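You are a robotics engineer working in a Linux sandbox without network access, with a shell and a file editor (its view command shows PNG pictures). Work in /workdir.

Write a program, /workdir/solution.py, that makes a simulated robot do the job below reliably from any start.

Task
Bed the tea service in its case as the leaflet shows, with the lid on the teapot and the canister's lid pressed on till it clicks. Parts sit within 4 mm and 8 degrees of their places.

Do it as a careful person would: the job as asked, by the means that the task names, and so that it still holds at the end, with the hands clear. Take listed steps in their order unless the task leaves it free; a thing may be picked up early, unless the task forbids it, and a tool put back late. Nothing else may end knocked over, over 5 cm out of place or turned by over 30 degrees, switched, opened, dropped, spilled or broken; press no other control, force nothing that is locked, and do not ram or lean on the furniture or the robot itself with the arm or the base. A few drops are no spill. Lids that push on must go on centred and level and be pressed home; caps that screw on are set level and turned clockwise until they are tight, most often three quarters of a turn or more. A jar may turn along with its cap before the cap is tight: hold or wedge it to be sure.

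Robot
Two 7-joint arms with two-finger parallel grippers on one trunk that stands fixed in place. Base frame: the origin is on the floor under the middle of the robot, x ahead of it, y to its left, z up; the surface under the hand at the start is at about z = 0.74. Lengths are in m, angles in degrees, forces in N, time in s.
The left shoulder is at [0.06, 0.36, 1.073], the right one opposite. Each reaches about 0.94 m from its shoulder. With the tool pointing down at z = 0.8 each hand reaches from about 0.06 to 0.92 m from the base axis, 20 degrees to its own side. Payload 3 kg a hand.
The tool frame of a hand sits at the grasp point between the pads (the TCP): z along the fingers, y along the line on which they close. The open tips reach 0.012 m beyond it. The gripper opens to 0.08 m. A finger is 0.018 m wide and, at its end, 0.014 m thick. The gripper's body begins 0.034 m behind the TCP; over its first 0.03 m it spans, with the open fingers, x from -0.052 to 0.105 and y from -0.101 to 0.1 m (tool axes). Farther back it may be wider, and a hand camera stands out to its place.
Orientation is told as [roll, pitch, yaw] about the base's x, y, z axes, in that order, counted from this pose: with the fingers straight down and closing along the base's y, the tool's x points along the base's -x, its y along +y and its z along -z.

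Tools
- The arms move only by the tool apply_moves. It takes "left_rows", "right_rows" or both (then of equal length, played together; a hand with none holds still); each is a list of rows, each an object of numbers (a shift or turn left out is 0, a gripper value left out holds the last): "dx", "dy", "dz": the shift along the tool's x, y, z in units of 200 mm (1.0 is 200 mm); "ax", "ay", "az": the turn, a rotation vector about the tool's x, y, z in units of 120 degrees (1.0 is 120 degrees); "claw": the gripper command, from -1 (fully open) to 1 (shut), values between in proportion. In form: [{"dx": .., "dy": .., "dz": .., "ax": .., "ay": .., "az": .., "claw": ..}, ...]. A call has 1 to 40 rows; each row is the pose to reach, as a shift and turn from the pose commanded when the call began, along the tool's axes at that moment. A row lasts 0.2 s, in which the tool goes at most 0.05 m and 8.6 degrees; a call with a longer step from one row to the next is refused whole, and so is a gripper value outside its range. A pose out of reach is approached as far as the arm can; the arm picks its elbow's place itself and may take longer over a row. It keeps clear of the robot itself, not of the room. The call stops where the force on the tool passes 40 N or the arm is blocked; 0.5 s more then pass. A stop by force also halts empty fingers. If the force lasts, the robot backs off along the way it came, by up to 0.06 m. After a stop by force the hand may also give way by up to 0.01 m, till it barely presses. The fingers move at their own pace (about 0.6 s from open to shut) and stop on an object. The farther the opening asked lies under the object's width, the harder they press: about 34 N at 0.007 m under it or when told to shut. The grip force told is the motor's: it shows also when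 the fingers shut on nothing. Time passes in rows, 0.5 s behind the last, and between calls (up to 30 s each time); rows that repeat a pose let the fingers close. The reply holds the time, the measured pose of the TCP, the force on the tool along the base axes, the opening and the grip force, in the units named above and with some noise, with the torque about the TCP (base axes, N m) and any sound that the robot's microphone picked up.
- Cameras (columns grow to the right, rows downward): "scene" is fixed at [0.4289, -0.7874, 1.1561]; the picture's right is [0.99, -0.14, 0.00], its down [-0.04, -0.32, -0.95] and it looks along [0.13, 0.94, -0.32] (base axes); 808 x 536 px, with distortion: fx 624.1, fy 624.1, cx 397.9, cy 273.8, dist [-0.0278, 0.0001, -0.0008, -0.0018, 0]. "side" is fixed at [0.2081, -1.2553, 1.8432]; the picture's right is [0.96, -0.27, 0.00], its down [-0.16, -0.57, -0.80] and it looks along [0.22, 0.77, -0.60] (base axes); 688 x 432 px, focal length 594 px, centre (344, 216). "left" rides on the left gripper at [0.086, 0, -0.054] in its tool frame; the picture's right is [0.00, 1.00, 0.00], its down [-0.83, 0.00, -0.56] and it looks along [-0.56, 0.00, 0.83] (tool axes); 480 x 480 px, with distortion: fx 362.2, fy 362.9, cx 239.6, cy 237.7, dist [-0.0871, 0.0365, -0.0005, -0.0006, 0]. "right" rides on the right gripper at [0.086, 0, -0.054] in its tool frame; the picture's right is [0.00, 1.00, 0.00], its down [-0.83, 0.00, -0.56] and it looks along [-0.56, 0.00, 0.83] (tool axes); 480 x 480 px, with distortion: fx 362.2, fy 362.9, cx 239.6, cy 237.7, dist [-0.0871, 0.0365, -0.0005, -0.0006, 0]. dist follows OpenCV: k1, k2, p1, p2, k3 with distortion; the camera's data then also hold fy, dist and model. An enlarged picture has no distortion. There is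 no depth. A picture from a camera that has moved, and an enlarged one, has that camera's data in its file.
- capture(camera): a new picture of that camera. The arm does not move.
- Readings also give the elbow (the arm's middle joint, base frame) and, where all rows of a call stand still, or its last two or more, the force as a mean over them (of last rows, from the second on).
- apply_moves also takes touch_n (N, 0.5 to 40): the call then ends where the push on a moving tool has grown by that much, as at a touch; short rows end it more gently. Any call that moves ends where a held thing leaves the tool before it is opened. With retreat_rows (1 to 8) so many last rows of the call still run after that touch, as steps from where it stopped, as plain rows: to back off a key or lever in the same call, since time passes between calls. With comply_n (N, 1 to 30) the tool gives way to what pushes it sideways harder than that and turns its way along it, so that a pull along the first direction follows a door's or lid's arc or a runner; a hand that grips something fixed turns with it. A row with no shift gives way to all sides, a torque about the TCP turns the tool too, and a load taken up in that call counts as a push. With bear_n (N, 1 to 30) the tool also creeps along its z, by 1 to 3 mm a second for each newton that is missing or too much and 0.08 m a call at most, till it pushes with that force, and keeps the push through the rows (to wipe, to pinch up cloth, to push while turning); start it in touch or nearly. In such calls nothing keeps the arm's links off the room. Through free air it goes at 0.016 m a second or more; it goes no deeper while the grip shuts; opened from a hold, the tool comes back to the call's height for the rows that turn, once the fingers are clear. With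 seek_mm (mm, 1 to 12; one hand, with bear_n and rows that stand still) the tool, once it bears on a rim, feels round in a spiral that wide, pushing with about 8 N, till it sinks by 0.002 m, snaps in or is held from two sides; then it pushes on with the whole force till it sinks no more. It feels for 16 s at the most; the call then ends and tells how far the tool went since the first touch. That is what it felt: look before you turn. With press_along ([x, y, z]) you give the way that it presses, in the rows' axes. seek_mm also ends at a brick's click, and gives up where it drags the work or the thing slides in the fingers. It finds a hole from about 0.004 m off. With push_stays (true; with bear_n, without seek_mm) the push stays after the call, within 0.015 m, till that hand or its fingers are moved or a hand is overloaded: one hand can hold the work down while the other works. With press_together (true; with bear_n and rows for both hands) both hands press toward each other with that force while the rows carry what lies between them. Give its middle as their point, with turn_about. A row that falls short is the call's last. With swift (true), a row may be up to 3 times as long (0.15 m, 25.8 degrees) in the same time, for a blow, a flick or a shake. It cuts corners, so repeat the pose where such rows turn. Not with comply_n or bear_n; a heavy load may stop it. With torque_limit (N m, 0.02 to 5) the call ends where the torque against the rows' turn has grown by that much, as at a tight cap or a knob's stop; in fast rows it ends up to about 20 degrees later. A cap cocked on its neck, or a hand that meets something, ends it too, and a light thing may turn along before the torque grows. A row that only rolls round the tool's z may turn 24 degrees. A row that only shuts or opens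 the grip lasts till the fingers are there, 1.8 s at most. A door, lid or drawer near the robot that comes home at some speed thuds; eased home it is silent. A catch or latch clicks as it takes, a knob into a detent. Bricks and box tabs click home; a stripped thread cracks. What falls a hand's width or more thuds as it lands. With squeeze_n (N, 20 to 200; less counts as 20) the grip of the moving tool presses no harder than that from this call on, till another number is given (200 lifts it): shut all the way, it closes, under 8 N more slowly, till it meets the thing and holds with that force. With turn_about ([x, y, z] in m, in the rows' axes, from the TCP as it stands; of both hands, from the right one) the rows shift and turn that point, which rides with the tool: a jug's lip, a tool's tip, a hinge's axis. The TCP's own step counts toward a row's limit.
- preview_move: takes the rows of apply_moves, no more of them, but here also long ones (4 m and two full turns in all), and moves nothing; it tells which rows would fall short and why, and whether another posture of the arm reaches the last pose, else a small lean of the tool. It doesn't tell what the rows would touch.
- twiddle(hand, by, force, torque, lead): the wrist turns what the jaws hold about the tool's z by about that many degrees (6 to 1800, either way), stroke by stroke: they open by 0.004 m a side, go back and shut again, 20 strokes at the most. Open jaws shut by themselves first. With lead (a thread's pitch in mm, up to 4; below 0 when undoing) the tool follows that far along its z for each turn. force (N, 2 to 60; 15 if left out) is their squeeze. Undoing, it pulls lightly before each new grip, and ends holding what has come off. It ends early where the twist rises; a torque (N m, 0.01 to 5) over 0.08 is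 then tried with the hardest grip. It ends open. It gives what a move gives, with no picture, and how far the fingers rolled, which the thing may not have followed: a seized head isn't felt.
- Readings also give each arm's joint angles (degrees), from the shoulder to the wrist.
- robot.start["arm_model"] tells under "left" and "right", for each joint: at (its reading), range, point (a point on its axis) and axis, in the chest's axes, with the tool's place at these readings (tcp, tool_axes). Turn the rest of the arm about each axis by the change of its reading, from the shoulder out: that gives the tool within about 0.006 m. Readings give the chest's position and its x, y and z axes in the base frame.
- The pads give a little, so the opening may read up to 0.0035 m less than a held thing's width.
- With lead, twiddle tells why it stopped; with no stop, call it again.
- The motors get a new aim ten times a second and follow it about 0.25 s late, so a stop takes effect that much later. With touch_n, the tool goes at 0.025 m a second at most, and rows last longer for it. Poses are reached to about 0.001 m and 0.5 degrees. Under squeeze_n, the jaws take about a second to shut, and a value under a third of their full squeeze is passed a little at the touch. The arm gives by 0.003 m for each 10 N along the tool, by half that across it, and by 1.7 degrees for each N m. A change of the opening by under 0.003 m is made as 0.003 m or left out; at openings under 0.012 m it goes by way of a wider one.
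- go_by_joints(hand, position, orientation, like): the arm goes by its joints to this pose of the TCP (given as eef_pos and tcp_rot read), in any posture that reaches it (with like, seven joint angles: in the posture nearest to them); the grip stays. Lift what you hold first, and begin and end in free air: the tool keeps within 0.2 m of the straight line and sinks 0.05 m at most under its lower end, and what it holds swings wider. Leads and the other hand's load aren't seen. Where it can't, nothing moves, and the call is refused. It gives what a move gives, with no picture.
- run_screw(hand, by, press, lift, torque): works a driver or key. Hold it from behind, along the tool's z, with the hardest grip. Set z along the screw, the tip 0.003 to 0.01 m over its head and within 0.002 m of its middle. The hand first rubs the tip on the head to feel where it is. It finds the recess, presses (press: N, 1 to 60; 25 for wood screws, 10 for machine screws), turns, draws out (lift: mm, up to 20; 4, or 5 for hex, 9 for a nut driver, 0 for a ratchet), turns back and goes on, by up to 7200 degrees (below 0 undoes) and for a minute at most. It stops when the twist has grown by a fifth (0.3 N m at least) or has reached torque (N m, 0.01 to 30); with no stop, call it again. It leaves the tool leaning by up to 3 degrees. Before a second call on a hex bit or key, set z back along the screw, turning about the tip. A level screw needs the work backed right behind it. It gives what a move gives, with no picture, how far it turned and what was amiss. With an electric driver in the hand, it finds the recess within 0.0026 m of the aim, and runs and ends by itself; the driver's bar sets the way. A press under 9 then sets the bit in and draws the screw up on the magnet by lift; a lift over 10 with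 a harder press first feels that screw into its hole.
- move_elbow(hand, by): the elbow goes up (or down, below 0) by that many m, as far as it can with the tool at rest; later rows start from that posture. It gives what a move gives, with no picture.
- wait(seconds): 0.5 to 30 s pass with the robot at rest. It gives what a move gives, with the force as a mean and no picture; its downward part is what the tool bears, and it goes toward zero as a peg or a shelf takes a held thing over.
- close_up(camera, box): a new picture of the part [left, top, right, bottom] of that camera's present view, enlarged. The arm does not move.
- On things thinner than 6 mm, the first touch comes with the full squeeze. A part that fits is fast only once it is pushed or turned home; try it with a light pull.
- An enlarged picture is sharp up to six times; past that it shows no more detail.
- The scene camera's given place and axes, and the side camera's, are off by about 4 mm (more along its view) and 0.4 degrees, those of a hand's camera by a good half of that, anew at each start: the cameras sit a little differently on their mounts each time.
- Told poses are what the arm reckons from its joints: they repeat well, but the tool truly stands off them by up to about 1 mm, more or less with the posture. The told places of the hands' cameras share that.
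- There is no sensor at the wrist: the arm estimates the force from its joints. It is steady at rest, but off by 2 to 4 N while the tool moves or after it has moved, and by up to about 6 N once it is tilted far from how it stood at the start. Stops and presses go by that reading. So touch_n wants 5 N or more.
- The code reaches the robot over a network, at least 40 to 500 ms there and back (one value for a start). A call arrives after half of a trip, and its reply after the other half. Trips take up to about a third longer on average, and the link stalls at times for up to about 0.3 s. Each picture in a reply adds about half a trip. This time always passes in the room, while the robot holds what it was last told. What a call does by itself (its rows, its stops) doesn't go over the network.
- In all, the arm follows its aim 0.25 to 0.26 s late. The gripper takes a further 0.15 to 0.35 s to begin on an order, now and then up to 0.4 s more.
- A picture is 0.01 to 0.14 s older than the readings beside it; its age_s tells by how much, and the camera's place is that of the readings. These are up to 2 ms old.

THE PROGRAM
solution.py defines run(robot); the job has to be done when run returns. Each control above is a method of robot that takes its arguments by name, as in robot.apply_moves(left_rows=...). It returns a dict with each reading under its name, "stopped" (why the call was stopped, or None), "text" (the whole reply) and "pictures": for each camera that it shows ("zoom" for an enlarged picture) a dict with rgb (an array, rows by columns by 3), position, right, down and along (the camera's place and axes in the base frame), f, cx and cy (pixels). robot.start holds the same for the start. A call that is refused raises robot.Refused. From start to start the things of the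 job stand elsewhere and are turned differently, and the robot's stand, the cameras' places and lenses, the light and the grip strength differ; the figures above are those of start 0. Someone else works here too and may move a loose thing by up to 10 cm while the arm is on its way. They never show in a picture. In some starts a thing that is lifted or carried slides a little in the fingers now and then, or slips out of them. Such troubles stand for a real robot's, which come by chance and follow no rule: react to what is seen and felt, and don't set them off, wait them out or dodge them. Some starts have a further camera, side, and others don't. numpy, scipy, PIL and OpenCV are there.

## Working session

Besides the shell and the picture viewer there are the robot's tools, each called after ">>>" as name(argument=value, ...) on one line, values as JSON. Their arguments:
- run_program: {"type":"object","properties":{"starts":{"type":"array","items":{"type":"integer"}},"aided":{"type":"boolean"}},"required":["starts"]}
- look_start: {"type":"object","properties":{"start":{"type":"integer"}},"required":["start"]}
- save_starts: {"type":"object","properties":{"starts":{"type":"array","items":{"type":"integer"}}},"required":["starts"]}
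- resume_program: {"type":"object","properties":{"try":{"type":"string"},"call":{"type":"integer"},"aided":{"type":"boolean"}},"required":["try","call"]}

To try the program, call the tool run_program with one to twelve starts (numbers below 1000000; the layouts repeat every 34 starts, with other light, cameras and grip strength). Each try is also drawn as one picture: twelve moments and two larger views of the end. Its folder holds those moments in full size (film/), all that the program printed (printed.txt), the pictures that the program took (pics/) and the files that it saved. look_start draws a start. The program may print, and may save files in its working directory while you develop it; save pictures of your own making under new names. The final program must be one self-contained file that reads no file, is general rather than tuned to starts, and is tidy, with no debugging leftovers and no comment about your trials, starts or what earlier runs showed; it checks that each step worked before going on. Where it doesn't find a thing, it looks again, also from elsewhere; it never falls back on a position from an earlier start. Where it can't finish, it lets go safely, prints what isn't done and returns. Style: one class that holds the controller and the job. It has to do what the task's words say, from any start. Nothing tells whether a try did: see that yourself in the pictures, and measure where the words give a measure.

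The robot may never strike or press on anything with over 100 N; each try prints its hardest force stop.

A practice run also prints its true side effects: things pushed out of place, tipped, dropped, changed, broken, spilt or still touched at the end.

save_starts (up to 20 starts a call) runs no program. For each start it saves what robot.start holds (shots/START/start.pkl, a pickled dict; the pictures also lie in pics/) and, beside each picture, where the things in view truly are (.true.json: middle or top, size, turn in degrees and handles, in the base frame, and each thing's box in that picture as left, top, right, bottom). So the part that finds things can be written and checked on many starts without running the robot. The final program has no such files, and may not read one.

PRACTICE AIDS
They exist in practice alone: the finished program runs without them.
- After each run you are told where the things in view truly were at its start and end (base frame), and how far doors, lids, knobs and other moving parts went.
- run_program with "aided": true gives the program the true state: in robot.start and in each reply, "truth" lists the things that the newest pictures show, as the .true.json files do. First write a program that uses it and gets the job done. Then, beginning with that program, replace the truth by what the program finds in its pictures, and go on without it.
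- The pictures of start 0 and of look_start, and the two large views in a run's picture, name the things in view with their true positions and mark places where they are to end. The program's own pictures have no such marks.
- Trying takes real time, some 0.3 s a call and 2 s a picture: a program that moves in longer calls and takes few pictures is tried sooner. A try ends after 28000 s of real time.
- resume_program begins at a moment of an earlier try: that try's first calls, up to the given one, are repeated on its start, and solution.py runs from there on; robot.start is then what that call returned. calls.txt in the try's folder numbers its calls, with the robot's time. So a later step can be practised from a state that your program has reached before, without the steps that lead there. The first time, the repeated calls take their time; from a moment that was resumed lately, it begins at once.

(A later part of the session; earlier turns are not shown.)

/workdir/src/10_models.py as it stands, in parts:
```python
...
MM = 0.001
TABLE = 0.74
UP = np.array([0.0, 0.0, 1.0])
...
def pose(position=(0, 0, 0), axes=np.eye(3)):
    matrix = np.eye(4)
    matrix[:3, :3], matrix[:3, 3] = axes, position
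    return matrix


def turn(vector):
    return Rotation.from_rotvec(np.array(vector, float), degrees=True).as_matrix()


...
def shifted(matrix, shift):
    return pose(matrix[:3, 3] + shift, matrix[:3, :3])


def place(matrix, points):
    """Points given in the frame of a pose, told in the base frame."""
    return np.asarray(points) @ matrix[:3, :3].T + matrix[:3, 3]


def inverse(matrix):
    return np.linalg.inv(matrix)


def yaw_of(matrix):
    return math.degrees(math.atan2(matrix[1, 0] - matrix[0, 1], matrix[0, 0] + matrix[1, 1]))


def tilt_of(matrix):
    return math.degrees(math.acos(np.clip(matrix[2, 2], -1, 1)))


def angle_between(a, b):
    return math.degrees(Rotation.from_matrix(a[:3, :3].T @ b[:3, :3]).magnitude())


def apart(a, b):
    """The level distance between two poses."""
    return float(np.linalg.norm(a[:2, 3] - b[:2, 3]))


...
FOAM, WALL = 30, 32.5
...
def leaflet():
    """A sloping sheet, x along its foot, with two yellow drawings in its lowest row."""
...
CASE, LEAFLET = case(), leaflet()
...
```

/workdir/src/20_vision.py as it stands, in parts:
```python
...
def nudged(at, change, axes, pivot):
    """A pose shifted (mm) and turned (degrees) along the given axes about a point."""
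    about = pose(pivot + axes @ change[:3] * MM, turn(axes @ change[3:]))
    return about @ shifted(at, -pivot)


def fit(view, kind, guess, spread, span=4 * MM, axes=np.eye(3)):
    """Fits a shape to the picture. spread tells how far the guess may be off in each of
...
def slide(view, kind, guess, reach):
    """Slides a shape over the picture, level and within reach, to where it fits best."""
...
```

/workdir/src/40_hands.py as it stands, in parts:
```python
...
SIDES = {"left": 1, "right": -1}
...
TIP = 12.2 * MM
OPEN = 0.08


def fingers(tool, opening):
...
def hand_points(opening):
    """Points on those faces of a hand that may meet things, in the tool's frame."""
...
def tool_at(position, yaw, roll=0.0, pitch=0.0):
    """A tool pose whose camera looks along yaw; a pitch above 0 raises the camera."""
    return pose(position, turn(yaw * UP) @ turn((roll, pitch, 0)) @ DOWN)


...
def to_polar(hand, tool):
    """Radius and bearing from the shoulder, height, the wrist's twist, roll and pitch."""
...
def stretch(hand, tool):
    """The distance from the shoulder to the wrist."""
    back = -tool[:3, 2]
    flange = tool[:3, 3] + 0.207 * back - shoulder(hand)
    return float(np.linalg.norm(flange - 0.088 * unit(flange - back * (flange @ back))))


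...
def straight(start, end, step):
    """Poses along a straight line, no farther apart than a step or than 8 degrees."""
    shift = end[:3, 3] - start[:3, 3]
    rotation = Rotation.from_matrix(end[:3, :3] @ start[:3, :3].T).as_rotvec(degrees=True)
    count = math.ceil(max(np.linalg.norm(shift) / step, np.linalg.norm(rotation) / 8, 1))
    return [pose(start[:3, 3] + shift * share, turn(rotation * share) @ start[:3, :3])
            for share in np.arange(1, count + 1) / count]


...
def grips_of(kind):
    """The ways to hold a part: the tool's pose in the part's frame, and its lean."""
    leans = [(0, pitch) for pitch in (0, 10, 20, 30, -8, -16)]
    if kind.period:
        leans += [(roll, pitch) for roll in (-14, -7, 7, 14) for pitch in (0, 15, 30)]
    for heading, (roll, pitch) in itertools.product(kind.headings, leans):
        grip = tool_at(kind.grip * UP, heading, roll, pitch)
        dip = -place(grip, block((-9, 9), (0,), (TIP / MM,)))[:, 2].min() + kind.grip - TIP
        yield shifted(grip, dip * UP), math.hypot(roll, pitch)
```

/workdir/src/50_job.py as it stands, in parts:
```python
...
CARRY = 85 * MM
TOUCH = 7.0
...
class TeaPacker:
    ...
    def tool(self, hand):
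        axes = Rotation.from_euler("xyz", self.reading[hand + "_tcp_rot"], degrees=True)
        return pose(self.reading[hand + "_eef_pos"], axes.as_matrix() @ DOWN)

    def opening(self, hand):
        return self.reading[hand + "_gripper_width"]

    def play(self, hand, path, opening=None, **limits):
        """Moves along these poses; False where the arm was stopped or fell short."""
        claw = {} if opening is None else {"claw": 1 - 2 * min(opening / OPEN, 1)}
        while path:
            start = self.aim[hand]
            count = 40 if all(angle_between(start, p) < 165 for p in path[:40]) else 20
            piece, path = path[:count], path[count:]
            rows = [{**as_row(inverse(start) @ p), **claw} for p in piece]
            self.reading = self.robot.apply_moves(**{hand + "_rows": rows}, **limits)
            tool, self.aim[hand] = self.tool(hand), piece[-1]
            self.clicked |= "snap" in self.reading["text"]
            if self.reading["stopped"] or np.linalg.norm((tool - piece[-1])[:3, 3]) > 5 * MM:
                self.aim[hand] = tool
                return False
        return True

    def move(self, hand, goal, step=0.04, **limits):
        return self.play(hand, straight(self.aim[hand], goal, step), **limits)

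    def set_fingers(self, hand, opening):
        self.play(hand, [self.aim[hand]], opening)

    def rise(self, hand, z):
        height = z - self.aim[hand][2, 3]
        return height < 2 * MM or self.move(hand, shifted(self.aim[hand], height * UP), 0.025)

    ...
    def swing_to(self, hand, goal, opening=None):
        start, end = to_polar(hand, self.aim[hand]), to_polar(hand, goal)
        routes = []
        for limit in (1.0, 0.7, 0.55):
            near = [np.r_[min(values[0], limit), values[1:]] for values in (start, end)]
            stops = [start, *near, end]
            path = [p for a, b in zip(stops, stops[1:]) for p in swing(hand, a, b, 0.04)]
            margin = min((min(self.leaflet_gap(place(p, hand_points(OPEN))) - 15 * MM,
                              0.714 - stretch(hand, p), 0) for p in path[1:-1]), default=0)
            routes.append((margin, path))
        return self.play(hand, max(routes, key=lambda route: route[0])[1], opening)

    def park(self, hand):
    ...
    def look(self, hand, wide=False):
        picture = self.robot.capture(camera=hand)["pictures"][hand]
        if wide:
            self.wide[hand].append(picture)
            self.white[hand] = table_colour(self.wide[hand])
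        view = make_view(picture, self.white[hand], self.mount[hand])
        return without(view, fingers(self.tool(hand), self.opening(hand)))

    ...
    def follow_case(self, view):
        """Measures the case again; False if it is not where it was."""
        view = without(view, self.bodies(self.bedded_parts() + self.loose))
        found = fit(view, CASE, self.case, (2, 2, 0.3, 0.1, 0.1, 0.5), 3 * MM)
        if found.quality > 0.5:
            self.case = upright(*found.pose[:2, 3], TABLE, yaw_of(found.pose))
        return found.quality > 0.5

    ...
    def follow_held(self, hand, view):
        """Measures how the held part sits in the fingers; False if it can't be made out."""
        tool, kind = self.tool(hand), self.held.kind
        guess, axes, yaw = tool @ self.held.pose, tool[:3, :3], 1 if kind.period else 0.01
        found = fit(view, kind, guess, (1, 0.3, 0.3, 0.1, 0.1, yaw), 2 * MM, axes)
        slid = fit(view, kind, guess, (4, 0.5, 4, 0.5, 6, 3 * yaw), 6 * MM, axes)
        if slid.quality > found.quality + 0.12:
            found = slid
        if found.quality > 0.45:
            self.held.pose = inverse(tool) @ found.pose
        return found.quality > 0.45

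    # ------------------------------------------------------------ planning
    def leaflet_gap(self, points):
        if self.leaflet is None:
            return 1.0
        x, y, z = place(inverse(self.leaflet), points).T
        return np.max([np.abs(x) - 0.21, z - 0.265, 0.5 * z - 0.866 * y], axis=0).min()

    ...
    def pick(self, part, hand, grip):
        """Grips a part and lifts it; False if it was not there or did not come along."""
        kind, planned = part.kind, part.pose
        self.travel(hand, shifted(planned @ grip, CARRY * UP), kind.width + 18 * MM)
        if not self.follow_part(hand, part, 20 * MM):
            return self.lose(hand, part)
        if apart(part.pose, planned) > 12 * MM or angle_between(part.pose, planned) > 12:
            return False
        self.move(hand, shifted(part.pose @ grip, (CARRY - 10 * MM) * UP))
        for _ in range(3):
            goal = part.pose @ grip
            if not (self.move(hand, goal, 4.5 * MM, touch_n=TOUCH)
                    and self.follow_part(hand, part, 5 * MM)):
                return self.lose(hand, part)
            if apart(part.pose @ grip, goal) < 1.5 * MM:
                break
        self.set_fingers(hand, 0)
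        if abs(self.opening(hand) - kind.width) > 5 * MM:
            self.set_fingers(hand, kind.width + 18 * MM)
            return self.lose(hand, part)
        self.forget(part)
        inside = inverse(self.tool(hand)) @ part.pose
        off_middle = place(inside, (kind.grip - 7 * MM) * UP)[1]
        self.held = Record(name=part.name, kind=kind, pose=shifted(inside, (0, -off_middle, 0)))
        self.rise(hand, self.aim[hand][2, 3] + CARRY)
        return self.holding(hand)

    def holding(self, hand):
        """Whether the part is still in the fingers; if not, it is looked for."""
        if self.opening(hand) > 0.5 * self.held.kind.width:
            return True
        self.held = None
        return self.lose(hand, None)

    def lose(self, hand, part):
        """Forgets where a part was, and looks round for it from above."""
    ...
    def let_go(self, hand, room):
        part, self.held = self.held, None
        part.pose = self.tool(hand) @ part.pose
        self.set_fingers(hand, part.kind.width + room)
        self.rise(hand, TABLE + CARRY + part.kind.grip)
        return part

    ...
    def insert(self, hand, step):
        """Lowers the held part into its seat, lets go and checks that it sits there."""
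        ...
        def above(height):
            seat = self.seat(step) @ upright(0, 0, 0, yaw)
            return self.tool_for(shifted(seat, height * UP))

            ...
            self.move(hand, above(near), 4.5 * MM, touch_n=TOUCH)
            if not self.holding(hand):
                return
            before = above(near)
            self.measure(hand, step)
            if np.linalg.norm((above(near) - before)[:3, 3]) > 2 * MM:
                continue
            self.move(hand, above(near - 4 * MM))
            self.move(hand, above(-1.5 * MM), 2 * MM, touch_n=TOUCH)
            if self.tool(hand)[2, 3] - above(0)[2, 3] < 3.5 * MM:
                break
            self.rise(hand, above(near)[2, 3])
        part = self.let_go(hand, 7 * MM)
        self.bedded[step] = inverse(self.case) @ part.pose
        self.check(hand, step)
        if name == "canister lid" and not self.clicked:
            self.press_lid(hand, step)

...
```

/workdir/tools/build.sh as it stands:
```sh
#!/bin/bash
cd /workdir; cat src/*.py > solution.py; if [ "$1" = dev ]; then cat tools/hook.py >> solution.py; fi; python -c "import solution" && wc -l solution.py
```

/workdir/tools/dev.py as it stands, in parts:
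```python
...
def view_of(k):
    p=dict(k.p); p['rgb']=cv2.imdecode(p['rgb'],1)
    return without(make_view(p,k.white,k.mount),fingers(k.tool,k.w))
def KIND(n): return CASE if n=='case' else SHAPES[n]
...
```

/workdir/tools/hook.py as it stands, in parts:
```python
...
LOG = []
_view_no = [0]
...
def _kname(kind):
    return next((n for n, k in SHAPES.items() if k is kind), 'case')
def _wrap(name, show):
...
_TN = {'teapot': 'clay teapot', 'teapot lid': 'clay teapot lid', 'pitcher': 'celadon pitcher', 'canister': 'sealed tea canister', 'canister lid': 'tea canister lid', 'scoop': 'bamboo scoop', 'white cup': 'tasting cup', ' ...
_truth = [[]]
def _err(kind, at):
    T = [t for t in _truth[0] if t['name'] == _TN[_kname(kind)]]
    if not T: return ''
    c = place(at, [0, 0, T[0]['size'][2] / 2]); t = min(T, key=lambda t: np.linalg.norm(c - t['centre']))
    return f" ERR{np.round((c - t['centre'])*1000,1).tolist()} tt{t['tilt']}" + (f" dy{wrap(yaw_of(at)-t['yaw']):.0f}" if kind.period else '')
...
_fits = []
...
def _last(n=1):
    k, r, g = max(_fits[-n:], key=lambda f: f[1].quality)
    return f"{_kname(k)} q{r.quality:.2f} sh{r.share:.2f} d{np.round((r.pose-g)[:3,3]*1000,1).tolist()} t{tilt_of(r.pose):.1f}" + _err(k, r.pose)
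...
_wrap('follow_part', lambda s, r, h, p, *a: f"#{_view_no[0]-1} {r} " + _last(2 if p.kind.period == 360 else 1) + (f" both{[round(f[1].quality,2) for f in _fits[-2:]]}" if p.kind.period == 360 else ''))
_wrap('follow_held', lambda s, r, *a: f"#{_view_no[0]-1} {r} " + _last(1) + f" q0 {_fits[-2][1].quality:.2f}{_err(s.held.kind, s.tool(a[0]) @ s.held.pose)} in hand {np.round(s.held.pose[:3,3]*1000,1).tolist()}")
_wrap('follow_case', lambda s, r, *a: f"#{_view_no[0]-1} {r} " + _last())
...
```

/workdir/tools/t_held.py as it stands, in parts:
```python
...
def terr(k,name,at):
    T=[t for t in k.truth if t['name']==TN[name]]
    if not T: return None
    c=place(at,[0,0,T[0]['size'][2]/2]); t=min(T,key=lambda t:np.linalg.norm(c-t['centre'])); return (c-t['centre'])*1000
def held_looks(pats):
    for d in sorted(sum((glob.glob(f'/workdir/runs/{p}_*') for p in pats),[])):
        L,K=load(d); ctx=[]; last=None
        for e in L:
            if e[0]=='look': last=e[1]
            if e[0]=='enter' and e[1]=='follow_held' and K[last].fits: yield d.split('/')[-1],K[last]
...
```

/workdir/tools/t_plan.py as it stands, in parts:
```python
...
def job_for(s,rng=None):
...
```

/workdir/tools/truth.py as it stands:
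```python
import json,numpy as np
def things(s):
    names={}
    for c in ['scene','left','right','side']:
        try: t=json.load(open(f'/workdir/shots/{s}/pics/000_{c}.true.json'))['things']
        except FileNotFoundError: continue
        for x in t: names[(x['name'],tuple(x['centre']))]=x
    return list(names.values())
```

View /workdir/view/m.png

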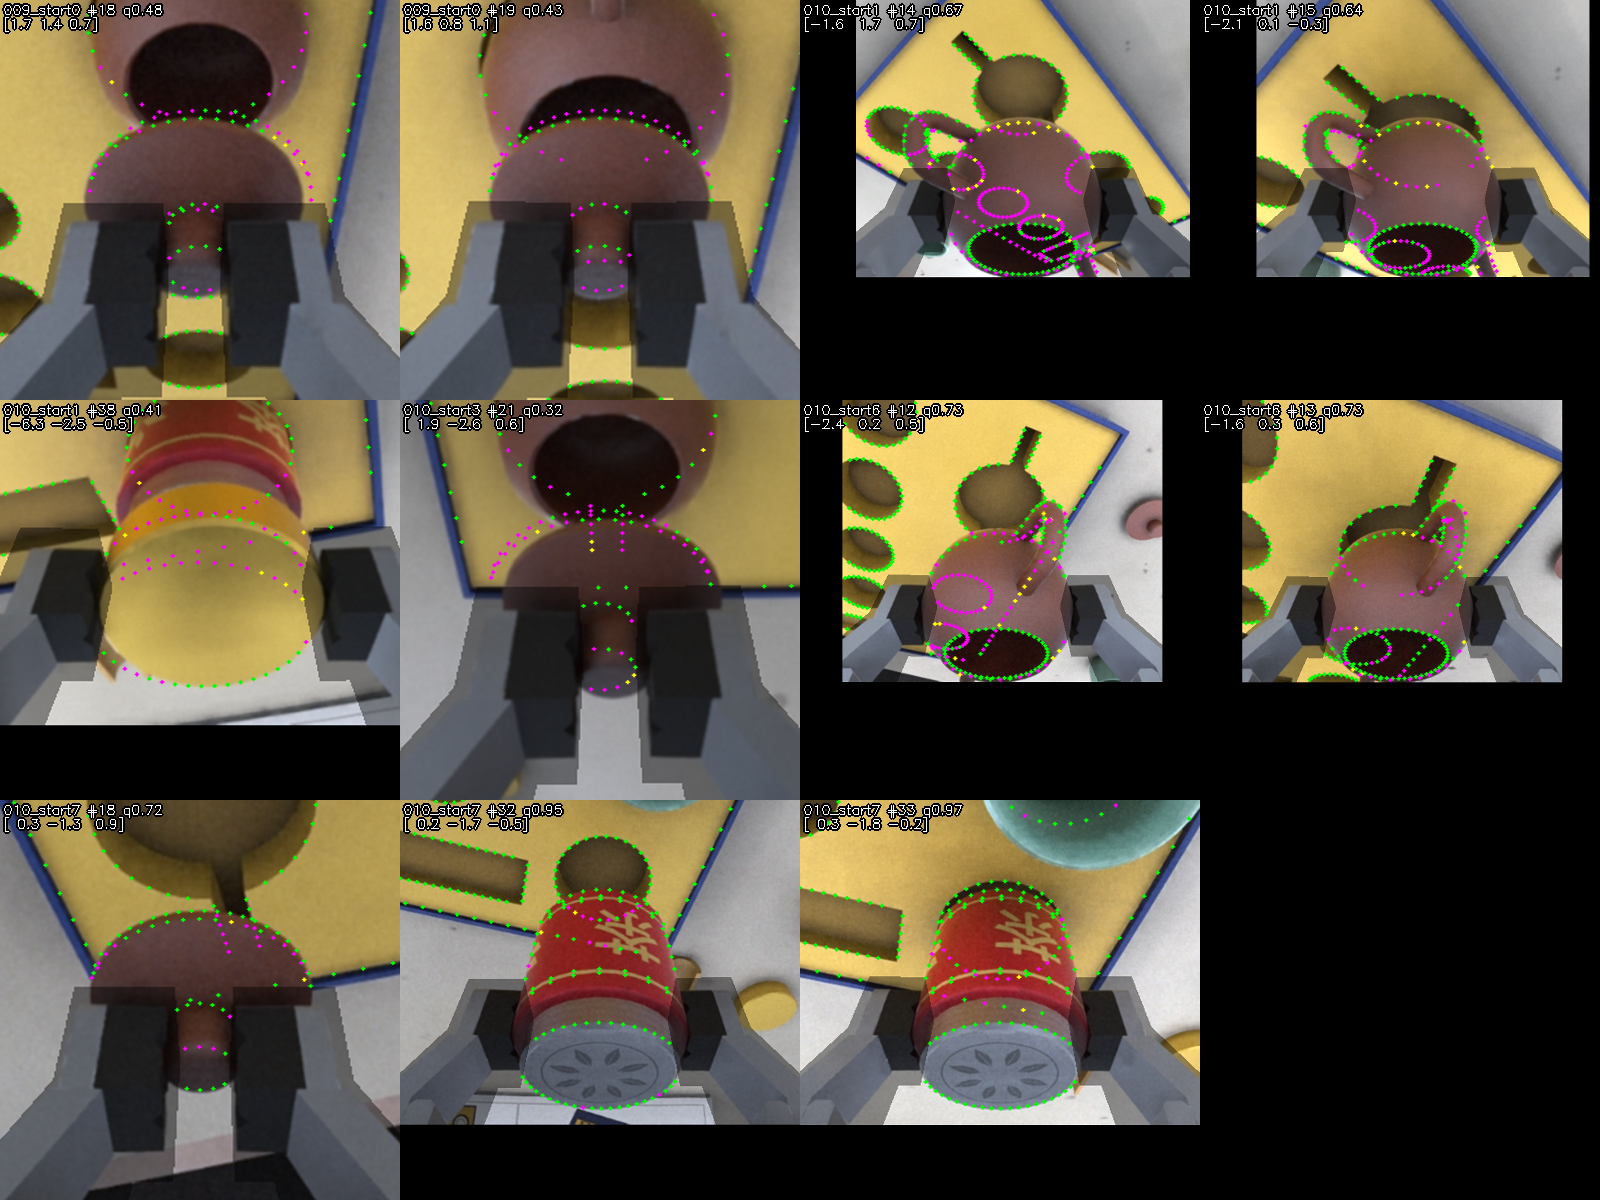

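```bash
cd /workdir; cat >> src/30_finding.py <<'E'


def best_fit(fits):
    return max(fits, key=lambda found: found.quality)


def fit_held(view, kind, tool, inside):
    """Fits a part in the fingers, where it may have sunk, shifted or swung."""
    guess, axes, yaw = tool @ inside, tool[:3, :3], 2 if kind.period else 0.01
    found = best_fit(fit(view, kind, start, (2, 2, 1.2, 0.5, 1, yaw), 1.5 * MM, axes)
                     for start in (guess, slide(view, kind, guess, 3.5 * MM)[1]))
    if found.quality > 0.85:
        return found
    starts = [nudged(guess, np.array([0, 0, sunk, 0, swung, 0]), axes, place(tool, 4 * MM * UP))
              for sunk in (-3, 0, 3, 6, 10) for swung in (-20, -10, 0, 10, 20)]
    slid = best_fit(fit(view, kind, slide(view, kind, start, 7 * MM)[1], (2, 2, 2, 1, 5, yaw),
                        1.5 * MM, axes) for start in starts)
    return slid if slid.quality > found.quality + 0.15 else found
E
cd tools; cat > t_held3.py <<'E'
from t_held import *
np.set_printoptions(precision=1,suppress=True,linewidth=200)
rng=np.random.default_rng(0); R={}; tiles=[]
for d,k in held_looks(sys.argv[1:]):
    f=k.fits[0]; kind=KIND(f.name); v=view_of(k); axes=k.tool[:3,:3]
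    if f.name=='case': continue
    t0=time.time(); r=fit_held(v,kind,k.tool,inverse(k.tool)@f.guess); dt=time.time()-t0
    e=terr(k,f.name,r.pose)
    if e is None: continue
    if np.abs(e).max()>2.3 or r.quality<.55 or tilt_of(r.pose)>3: print(d,k.no,f.name,round(r.quality,2),axes.T@e,'tilt',round(tilt_of(r.pose),1))
    for i in range(3):
        ch=np.array([rng.uniform(-2,2),0,-rng.uniform(2,10),0,rng.uniform(-15,15)*(i>0),0])
        g=nudged(r.pose,ch,axes,place(k.tool,4*MM*UP)); r2=fit_held(v,kind,k.tool,inverse(k.tool)@g)
        R.setdefault(f.name,[]).append([np.linalg.norm((r2.pose-r.pose)[:2,3])*1000,abs(r2.pose-r.pose)[2,3]*1000,abs(tilt_of(inverse(r.pose)@r2.pose)),r2.quality-r.quality,dt])
for n,a in R.items():
    a=np.array(a); print(f'{n:13}',len(a),'xy',np.percentile(a[:,0],[50,80,95]),'z',np.percentile(a[:,1],[50,80,95]),'tilt',np.percentile(a[:,2],[50,80,95]),'dt',a[:,4].mean().round(2))
E
python t_held3.py 009 010
```

```text
009_start0 19 teapot lid 0.69 [ 2.2  0.4 -3.6] tilt 21.0
010_start1 14 teapot 0.67 [-2.6  2.3 -0.2] tilt 0.5
010_start1 15 teapot 0.64 [-2.7  0.9 -0.9] tilt 0.5
010_start1 38 canister lid 0.9 [ 0.8  0.4 -1.5] tilt 10.2
teapot        30 xy [0.7 1.8 2.9] z [0.2 0.5 2.6] tilt [0.5 1.2 3. ] dt 0.44
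teapot lid    30 xy [2.5 4.  8. ] z [ 5.4  7.9 10.3] tilt [10.7 22.8 34.1] dt 0.23
pitcher       42 xy [0.7 2.5 4.2] z [0.3 2.6 5.2] tilt [0.3 2.8 6.6] dt 0.09
canister      39 xy [0.2 0.4 1.3] z [0.2 0.6 3.1] tilt [0.2 0.5 2.2] dt 0.02
canister lid  33 xy [0.4 1.3 3.1] z [0.3 0.7 1.8] tilt [0.3 0.9 2.8] dt 0.05
white cup     57 xy [0.7 1.4 8.8] z [0.4 0.9 6.6] tilt [ 0.3  1.4 24.2] dt 0.11
green cup     48 xy [0.7 1.9 8.6] z [0.4 1.2 4.2] tilt [ 0.3  1.1 24.5] dt 0.14
scoop         24 xy [1.  2.8 4.3] z [0.5 1.  1.9] tilt [0.6 1.7 3.1] dt 0.1
```

```bash
cd /workdir; python - <<'E'
p='src/50_job.py'; s=open(p).read()
def rep(a,b):
    global s
    assert s.count(a)==1,(s.count(a),a); s=s.replace(a,b)
rep('''            tool, self.aim[hand] = self.tool(hand), piece[-1]
            self.clicked |= "snap" in self.reading["text"]
            if self.reading["stopped"] or np.linalg.norm((tool - piece[-1])[:3, 3]) > 5 * MM:
                self.aim[hand] = tool
                return False
        return True
''','''            self.clicked |= "snap" in self.reading["text"]
            tool = self.tool(hand)
            miss = np.linalg.norm((tool - piece[-1])[:3, 3])
            if self.reading["stopped"] or miss > 10 * MM:
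                self.aim[hand] = tool
                return False
            self.aim[hand] = between(piece[-1], tool, 0.35 if miss < 2.5 * MM else 0)
        return True
''')
rep('''        self.play(hand, [self.aim[hand]], opening)

''','''        return self.play(hand, [self.aim[hand]], opening)

    def open_fingers(self, hand, opening):
        """Opens the fingers, easing off a little each time that something stops them."""
        for _ in range(5):
            if self.set_fingers(hand, opening) and self.opening(hand) > opening - 3 * MM:
                return
            self.move(hand, shifted(self.aim[hand], 1.5 * MM * UP))
        raise RuntimeError(f"the {hand} fingers do not open")

''')
rep('''        return self.play(hand, max(routes, key=lambda route: route[0])[1], opening)
''','''        return self.play(hand, max(routes, key=lambda route: route[0])[1] + [goal], opening)
''')
rep('''        tool, kind = self.tool(hand), self.held.kind
        guess, axes, yaw = tool @ self.held.pose, tool[:3, :3], 1 if kind.period else 0.01
        found = fit(view, kind, guess, (1, 0.3, 0.3, 0.1, 0.1, yaw), 2 * MM, axes)
        slid = fit(view, kind, guess, (4, 0.5, 4, 0.5, 6, 3 * yaw), 6 * MM, axes)
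        if slid.quality > found.quality + 0.12:
            found = slid
        if found.quality > 0.45:
            self.held.pose = inverse(tool) @ found.pose
        return found.quality > 0.45
''','''        found = fit_held(view, self.held.kind, self.tool(hand), self.held.pose)
        if found.quality > 0.5:
            self.held.pose = inverse(self.tool(hand)) @ found.pose
        return found.quality > 0.5
''')
rep("found = fit(view, CASE, self.case, (2, 2, 0.3, 0.1, 0.1, 0.5), 3 * MM)","found = fit(view, CASE, self.case, (2, 2, 1, 0.1, 0.1, 0.5), 3 * MM)")
rep('''            self.set_fingers(hand, kind.width + 18 * MM)
            return self.lose(hand, part)''','''            self.open_fingers(hand, kind.width + 18 * MM)
            return self.lose(hand, part)''')
rep('''        self.rise(hand, self.aim[hand][2, 3] + CARRY)
        return self.holding(hand)
''','''        self.rise(hand, self.aim[hand][2, 3] + CARRY)
        if not self.holding(hand):
            return False
        self.follow_held(hand, self.look(hand))
        return True
''')
rep("        self.set_fingers(hand, part.kind.width + room)\n","        self.open_fingers(hand, part.kind.width + room)\n")
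rep('''            self.move(hand, above(-1.5 * MM), 2 * MM, touch_n=TOUCH)
            if self.tool(hand)[2, 3] - above(0)[2, 3] < 3.5 * MM:
                break
''','''            tips = place(above(0), hand_points(kind.width))[:, 2].min() - TABLE - FOAM * MM
            lowest = max(-1.5 * MM, 1.3 * MM - tips)
            self.move(hand, above(lowest), 2 * MM, touch_n=TOUCH)
            if self.tool(hand)[2, 3] - above(max(lowest, 0))[2, 3] < 3.5 * MM:
                break
''')
open(p,'w').write(s)
p='src/10_models.py'; s=open(p).read()
rep('''def apart(a, b):''','''def between(a, b, share):
    """The pose that lies this share of the way from a to b."""
    rotation = Rotation.from_matrix(b[:3, :3] @ a[:3, :3].T).as_rotvec(degrees=True)
    return pose(a[:3, 3] + (b - a)[:3, 3] * share, turn(rotation * share) @ a[:3, :3])


def apart(a, b):''')
open(p,'w').write(s)
p='src/40_hands.py'; s=open(p).read()
rep('''    shift = end[:3, 3] - start[:3, 3]
    rotation = Rotation.from_matrix(end[:3, :3] @ start[:3, :3].T).as_rotvec(degrees=True)
    count = math.ceil(max(np.linalg.norm(shift) / step, np.linalg.norm(rotation) / 8, 1))
    return [pose(start[:3, 3] + shift * share, turn(rotation * share) @ start[:3, :3])
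            for share in np.arange(1, count + 1) / count]
''','''    length = np.linalg.norm((end - start)[:3, 3])
    count = math.ceil(max(length / step, angle_between(start, end) / 8, 1))
    return [between(start, end, row / count) for row in range(1, count + 1)]
''')
open(p,'w').write(s)
p='tools/hook.py'; s=open(p).read()
rep('''_wrap('follow_held', lambda s, r, *a: f"#{_view_no[0]-1} {r} " + _last(1) + f" q0 {_fits[-2][1].quality:.2f}{_err(s.held.kind, s.tool(a[0]) @ s.held.pose)} in hand {np.round(s.held.pose[:3,3]*1000,1).tolist()}")''',
'''_fit_held = fit_held
_held = [None]
def fit_held(view, kind, tool, inside):
    n = len(LOG); r = _fit_held(view, kind, tool, inside); del LOG[n:]
    LOG.append(('fit', getattr(view, 'no', -1), _kname(kind), tool @ inside, r.pose, r.quality, 'held'))
    _held[0] = (r, tool, inside); return r
def _true_in(kind, tool):
    T = [t for t in _truth[0] if t['name'] == _TN[_kname(kind)]]
    if not T: return ''
    t = min(T, key=lambda t: np.linalg.norm(tool[:3, 3] - t['centre']))
    return f" TRUEIN{np.round(place(inverse(tool), t['centre'])*1000).tolist()}"
_wrap('follow_held', lambda s, r, *a: f"#{_view_no[0]-1} {r} {s.held.name} q{_held[0][0].quality:.2f} t{tilt_of(_held[0][0].pose):.1f} chg{np.round((inverse(_held[0][1]) @ _held[0][0].pose - _held[0][2])[:3,3]*1000,1).tolist()}{_err(s.held.kind, s.tool(a[0]) @ s.held.pose)}{_true_in(s.held.kind, s.tool(a[0]))} w{s.opening(a[0])}")''')
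open(p,'w').write(s)
E
tools/build.sh dev; cd tools; python t_plan.py 2 3
```

```text
1300 solution.py
2 l0 r1 l12(pitcher r0.81 tw39 0/-8) l1 l0 l1 l1 l1 l13(white cup r0.84 tw42 0/-16) scoop:NONE[0.9  0.35] 1s
```

```bash
cd /workdir/tools; cat > /tmp/t.py <<'E'
import sys; sys.path.insert(0,'/workdir/tools')
from t_plan import *
for s in range(34):
    j=job_for(s); p=[p for p in j.loose if p.name=='scoop'][0]; t=[p for p in j.loose if p.name=='teapot'][0]
    f=lambda p:[(h,np.round(to_polar(h,p.pose@tool_at((0,0,.02),90 if p.name=='scoop' else 0))[[0,3]],2).tolist()) for h in SIDES if to_polar(h,p.pose)[0]<.95]
    if min(to_polar(h,p.pose)[0] for h in SIDES)>.78 or min(to_polar(h,t.pose)[0] for h in SIDES)>.78: print(s,'scoop',f(p),'teapot',f(t))
j=job_for(2); p=[p for p in j.loose if p.name=='scoop'][0]; j.loose=[p]
print(p.pose[:3,3],yaw_of(p.pose),j.leaflet[:3,3],yaw_of(j.leaflet))
for g,lean in grips_of(p.kind):
    T=p.pose@g; pts=place(T,hand_points(.044)); print(np.round(to_polar('left',T),2),round(stretch('left',T),3),round(j.leaflet_gap(pts),3),round((pts[:,2].min()-TABLE)*1000,1))
E
python /tmp/t.py
```

```text
2 scoop [('left', [0.84, -2.32])] teapot [('left', [0.72, -163.62])]
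6 scoop [('left', [0.79, 152.48]), ('right', [0.85, 10.74])] teapot [('left', [0.53, 43.06]), ('right', [0.78, -110.61])]
14 scoop [('left', [0.78, -167.37])] teapot [('left', [0.56, 81.96])]
16 scoop [('left', [0.94, 104.77]), ('right', [0.79, -33.41])] teapot [('left', [0.79, -124.85])]
17 scoop [('left', [0.8, 94.88])] teapot [('left', [0.41, -110.75]), ('right', [0.8, 95.35])]
21 scoop [('left', [0.87, -94.26]), ('right', [0.87, 126.86])] teapot [('left', [0.7, 168.8])]
26 scoop [('left', [0.84, -132.4]), ('right', [0.81, 86.02])] teapot [('left', [0.72, -145.36])]
28 scoop [('left', [0.58, 168.84]), ('right', [0.51, -3.8])] teapot [('left', [0.82, -66.7]), ('right', [0.89, 153.69])]Traceback (most recent call last):
  File "/tmp/t.py", line 8, in <module>
    print(p.pose[:3,3],yaw_of(p.pose),j.leaflet[:3,3],yaw_of(j.leaflet))
                                      ~~~~~~~~~^^^^^^
TypeError: 'NoneType' object is not subscriptable
```

```bash
cd /workdir/tools; sed -i 's/^print(p.pose.*/print(p.pose[:3,3],yaw_of(p.pose))/; s/^for s in range(34)/for s in range(0)/' /tmp/t.py; python /tmp/t.py; python - <<'E'
from truth import things
for t in things(2): print(t['name'],t['centre'],t['yaw'])
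E
```

```text
[0.898 0.35  0.74 ] -138.0
[ 0.84 -0.68  0.76 -2.32  0.    0.  ] 0.757 1.0 8.3
[ 0.84 -0.68  0.76 -2.32 -0.   10.  ] 0.781 1.0 8.3
[ 0.84 -0.68  0.76 -2.32 -0.   20.  ] 0.808 1.0 8.3
[ 0.84 -0.68  0.76 -2.32 -0.   30.  ] 0.836 1.0 8.3
[ 0.84 -0.68  0.76 -2.32  0.   -8.  ] 0.74 1.0 8.3
[  0.84  -0.68   0.76  -2.32   0.   -16.  ] 0.725 1.0 8.3
[  0.84  -0.68   0.76  -2.32 -14.    -0.  ] 0.795 1.0 -0.4
[  0.84  -0.68   0.76  -2.32 -14.    15.  ] 0.832 1.0 -0.3
[  0.84  -0.68   0.76  -2.32 -14.    30.  ] 0.873 1.0 -0.0
[ 0.84 -0.68  0.76 -2.32 -7.   -0.  ] 0.775 1.0 3.9
[ 0.84 -0.68  0.76 -2.32 -7.   15.  ] 0.813 1.0 4.0
[ 0.84 -0.68  0.76 -2.32 -7.   30.  ] 0.854 1.0 4.1
[ 0.84 -0.68  0.76 -2.32  7.    0.  ] 0.741 1.0 3.9
[ 0.84 -0.68  0.76 -2.32  7.   15.  ] 0.777 1.0 4.0
[ 0.84 -0.68  0.76 -2.32  7.   30.  ] 0.818 1.0 4.1
[ 0.84 -0.68  0.76 -2.32 14.    0.  ] 0.726 1.0 -0.4
[ 0.84 -0.68  0.76 -2.32 14.   15.  ] 0.761 1.0 -0.3
[ 0.84 -0.68  0.76 -2.32 14.   30.  ] 0.802 1.0 -0.0
[  0.84  -0.68   0.76 177.68   0.     0.  ] 0.757 1.0 8.3
[  0.84  -0.68   0.76 177.68  -0.    10.  ] 0.736 1.0 8.3
[  0.84  -0.68   0.76 177.68  -0.    20.  ] 0.718 1.0 8.3
[  0.84  -0.68   0.76 177.68  -0.    30.  ] 0.705 1.0 8.3
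[  0.84  -0.68   0.76 177.68   0.    -8.  ] 0.776 1.0 8.3
[  0.84  -0.68   0.76 177.68   0.   -16.  ] 0.797 1.0 8.3
[  0.84  -0.68   0.76 177.68 -14.    -0.  ] 0.726 1.0 -0.4
[  0.84  -0.68   0.76 177.68 -14.    15.  ] 0.699 1.0 -0.3
[  0.84  -0.68   0.76 177.68 -14.    30.  ] 0.682 1.0 -0.0
[  0.84  -0.68   0.76 177.68  -7.    -0.  ] 0.741 1.0 3.9
[  0.84  -0.68   0.76 177.68  -7.    15.  ] 0.712 1.0 4.0
[  0.84  -0.68   0.76 177.68  -7.    30.  ] 0.692 1.0 4.1
[  0.84  -0.68   0.76 177.68   7.     0.  ] 0.775 1.0 3.9
[  0.84  -0.68   0.76 177.68   7.    15.  ] 0.744 1.0 4.0
[  0.84  -0.68   0.76 177.68   7.    30.  ] 0.72 1.0 4.1
[  0.84  -0.68   0.76 177.68  14.     0.  ] 0.795 1.0 -0.4
[  0.84  -0.68   0.76 177.68  14.    15.  ] 0.762 1.0 -0.3
[  0.84  -0.68   0.76 177.68  14.    30.  ] 0.737 1.0 -0.0
tea service case [0.543, 0.332, 0.756] 92.0
clay teapot [0.765, 0.505, 0.762] 163.0
clay teapot lid [0.767, -0.125, 0.751] 74.0
celadon pitcher [0.782, 0.003, 0.768] 58.0
tasting cup [0.597, 0.089, 0.758] -38.0
tasting cup [0.699, -0.089, 0.758] 157.0
tasting cup [0.817, 0.224, 0.758] -63.0
tasting cup [0.854, 0.087, 0.758] 113.0
sealed tea canister [0.577, -0.081, 0.766] 119.0
bamboo scoop [0.898, 0.35, 0.748] -138.0
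tea canister lid [0.765, 0.344, 0.746] 175.0
```

```bash
cd /workdir; python - <<'E'
p='src/40_hands.py'; s=open(p).read()
a='''    leans = [(0, pitch) for pitch in (0, 10, 20, 30, -8, -16)]
    if kind.period:
        leans += [(roll, pitch) for roll in (-14, -7, 7, 14) for pitch in (0, 15, 30)]
    for heading, (roll, pitch) in itertools.product(kind.headings, leans):
'''
b='''    rolls = (0, -6, 6, -11, 11) if kind.period else (0,)
    for heading, roll, pitch in itertools.product(kind.headings, rolls, PITCHES):
'''
assert a in s; s=s.replace(a,b).replace("OPEN = 0.08\n","OPEN = 0.08\nPITCHES = (0, 10, 20, 30, -8, -16, -24)\n"); open(p,'w').write(s)
E
cd tools; (python t_plan.py 0 12 & python t_plan.py 12 23 & python t_plan.py 23 34; wait) | sort -n | cut -c1-260; cd ..; tools/build.sh dev; nproc
```

```text
0 l1 l1 r0 l1 l0 l0 l1 r1 l1 l4 1s
1 l1 r1 r1 r1 l1 r0 l1 l1 l1 l4 1s
2 l0 r1 l12(pitcher r0.81 tw39 0/-8) l1 l0 l1 l1 l1 l13(white cup r0.84 tw42 0/-16) l13(scoop r0.84 tw-2 11/-16) 1s
3 r1 r1 r0 l0 l0 l0 l1 r1 r1 l4 1s
4 l1 r1 r0 l1 l0 l0 l1 l1 r1 r4 1s
5 l0 r1 r0 r1 l0 r1 r1 l1 l1 r4 1s
6 l1 r1 r13(pitcher r0.84 tw-25 0/-16) r1 l1 l0 l1 l14(green cup r0.86 tw45 0/-24) r1 l13(scoop r0.79 tw-28 0/-8) 1s
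7 l1 r2 r1 r16(canister r0.87 tw124 0/30) l1 r0 r1 l1 l1 l4 1s
8 l1 r1 l0 r0 l1 r0 r1 r1 l1 l3 1s
9 l0 l1 r1 r0 l1 l0 r1 l1 r1 l4 1s
10 l0 r1 r0 r1 l0 l0 r1 l1 r1 l4 0s
11 l0 r12(teapot lid r0.81 tw-31 -0/-8) r15(pitcher r0.86 tw126 0/30) r1 l12(canister lid r0.80 tw-6 -0/-8) r1 l1 r11(green cup r0.79 tw9 0/0) l11(white cup r0.80 tw39 -0/-8) l4 2s
12 l1 r1 r0 r0 l15(canister lid r0.85 tw-119 0/30) l0 r1 l1 r1 r4 1s
13 l1 l1 r0 r0 l0 l1 r1 l1 l11(white cup r0.31 tw-60 -0/-8) l4 1s
14 l0 r1 l11(pitcher r0.80 tw24 -0/-8) r13(canister r0.83 tw-46 0/-16) l1 r0 r1 l1 l1 l4 1s
15 l1 l1 r0 r1 l0 l1 r1 l14(green cup r0.85 tw32 -0/-24) r1 l4 1s
16 l1 l1 r1 r1 l14(canister lid r0.85 tw36 0/-24) r0 r1 l1 l13(white cup r0.84 tw46 -0/-24) r11(scoop r0.79 tw-33 0/-8) 1s
17 l1 l1 l12(pitcher r0.82 tw46 0/-8) r0 l12(canister lid r0.81 tw43 0/-8) l0 r1 l1 r1 l12(scoop r0.80 tw-85 6/10) 1s
18 l1 r1 l0 r0 l11(canister lid r0.79 tw13 0/-8) r0 r1 l1 l1 l3 1s
19 l0 r1 r0 r12(canister r0.81 tw-52 0/-8) l1 l0 r1 l1 r1 r4 1s
20 l1 r1 r0 r0 l0 r1 l1 r1 r1 r3 1s
21 l1 r1 r1 r1 l1 l0 l1 r12(green cup r0.81 tw-24 0/-8) r1 r16(scoop r0.87 tw127 -6/30) 1s
22 l1 r0 r1 l0 l0 l1 l1 r1 r1 l4 0s
23 l1 r1 r0 l1 r1 l0 l1 l1 r1 r4 1s
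24 r1 r1 r1 r1 l1 l0 l1 r2 r1 l4 1s
25 l0 r1 r0 l0 l0 r0 l1 r1 l1 l4 1s
26 l1 r1 r0 r0 l1 r1 l1 r11(green cup r0.80 tw-35 -0/-8) l1 r12(scoop r0.81 tw86 -6/10) 1s
27 l0 l1 r1 l1 l0 l0 r1 l1 r1 r3 1s
28 l13(teapot r0.82 tw-87 11/10) r1 r0 l0 l1 l0 r1 l1 l1 r4 1s
29 l1 r13(teapot lid r0.82 tw-38 -0/-16) l0 r1 l1 l0 r1 l1 l14(white cup r0.84 tw-118 -0/20) l4 1s
30 l1 r1 r0 l0 l0 r0 r1 l1 r2 l4 1s
31 l0 r1 r0 r12(canister r0.83 tw-32 -0/-16) l1 r0 r1 l1 l1 r4 1s
32 l1 l1 r0 l0 l12(canister lid r0.80 tw42 -0/-8) l0 r1 l1 l1 r3 1s
33 r1 r1 r0 l1 l0 l0 r1 l1 r1 r4 1s
1299 solution.py
2
```

```bash
cd /workdir; sed -i 's/yield shifted(grip, dip \* UP), math.hypot(roll, pitch)/yield shifted(grip, dip * UP), math.hypot(roll, max(pitch, -1.8 * pitch))/' src/40_hands.py; tools/build.sh dev
```

```text
1299 solution.py
```

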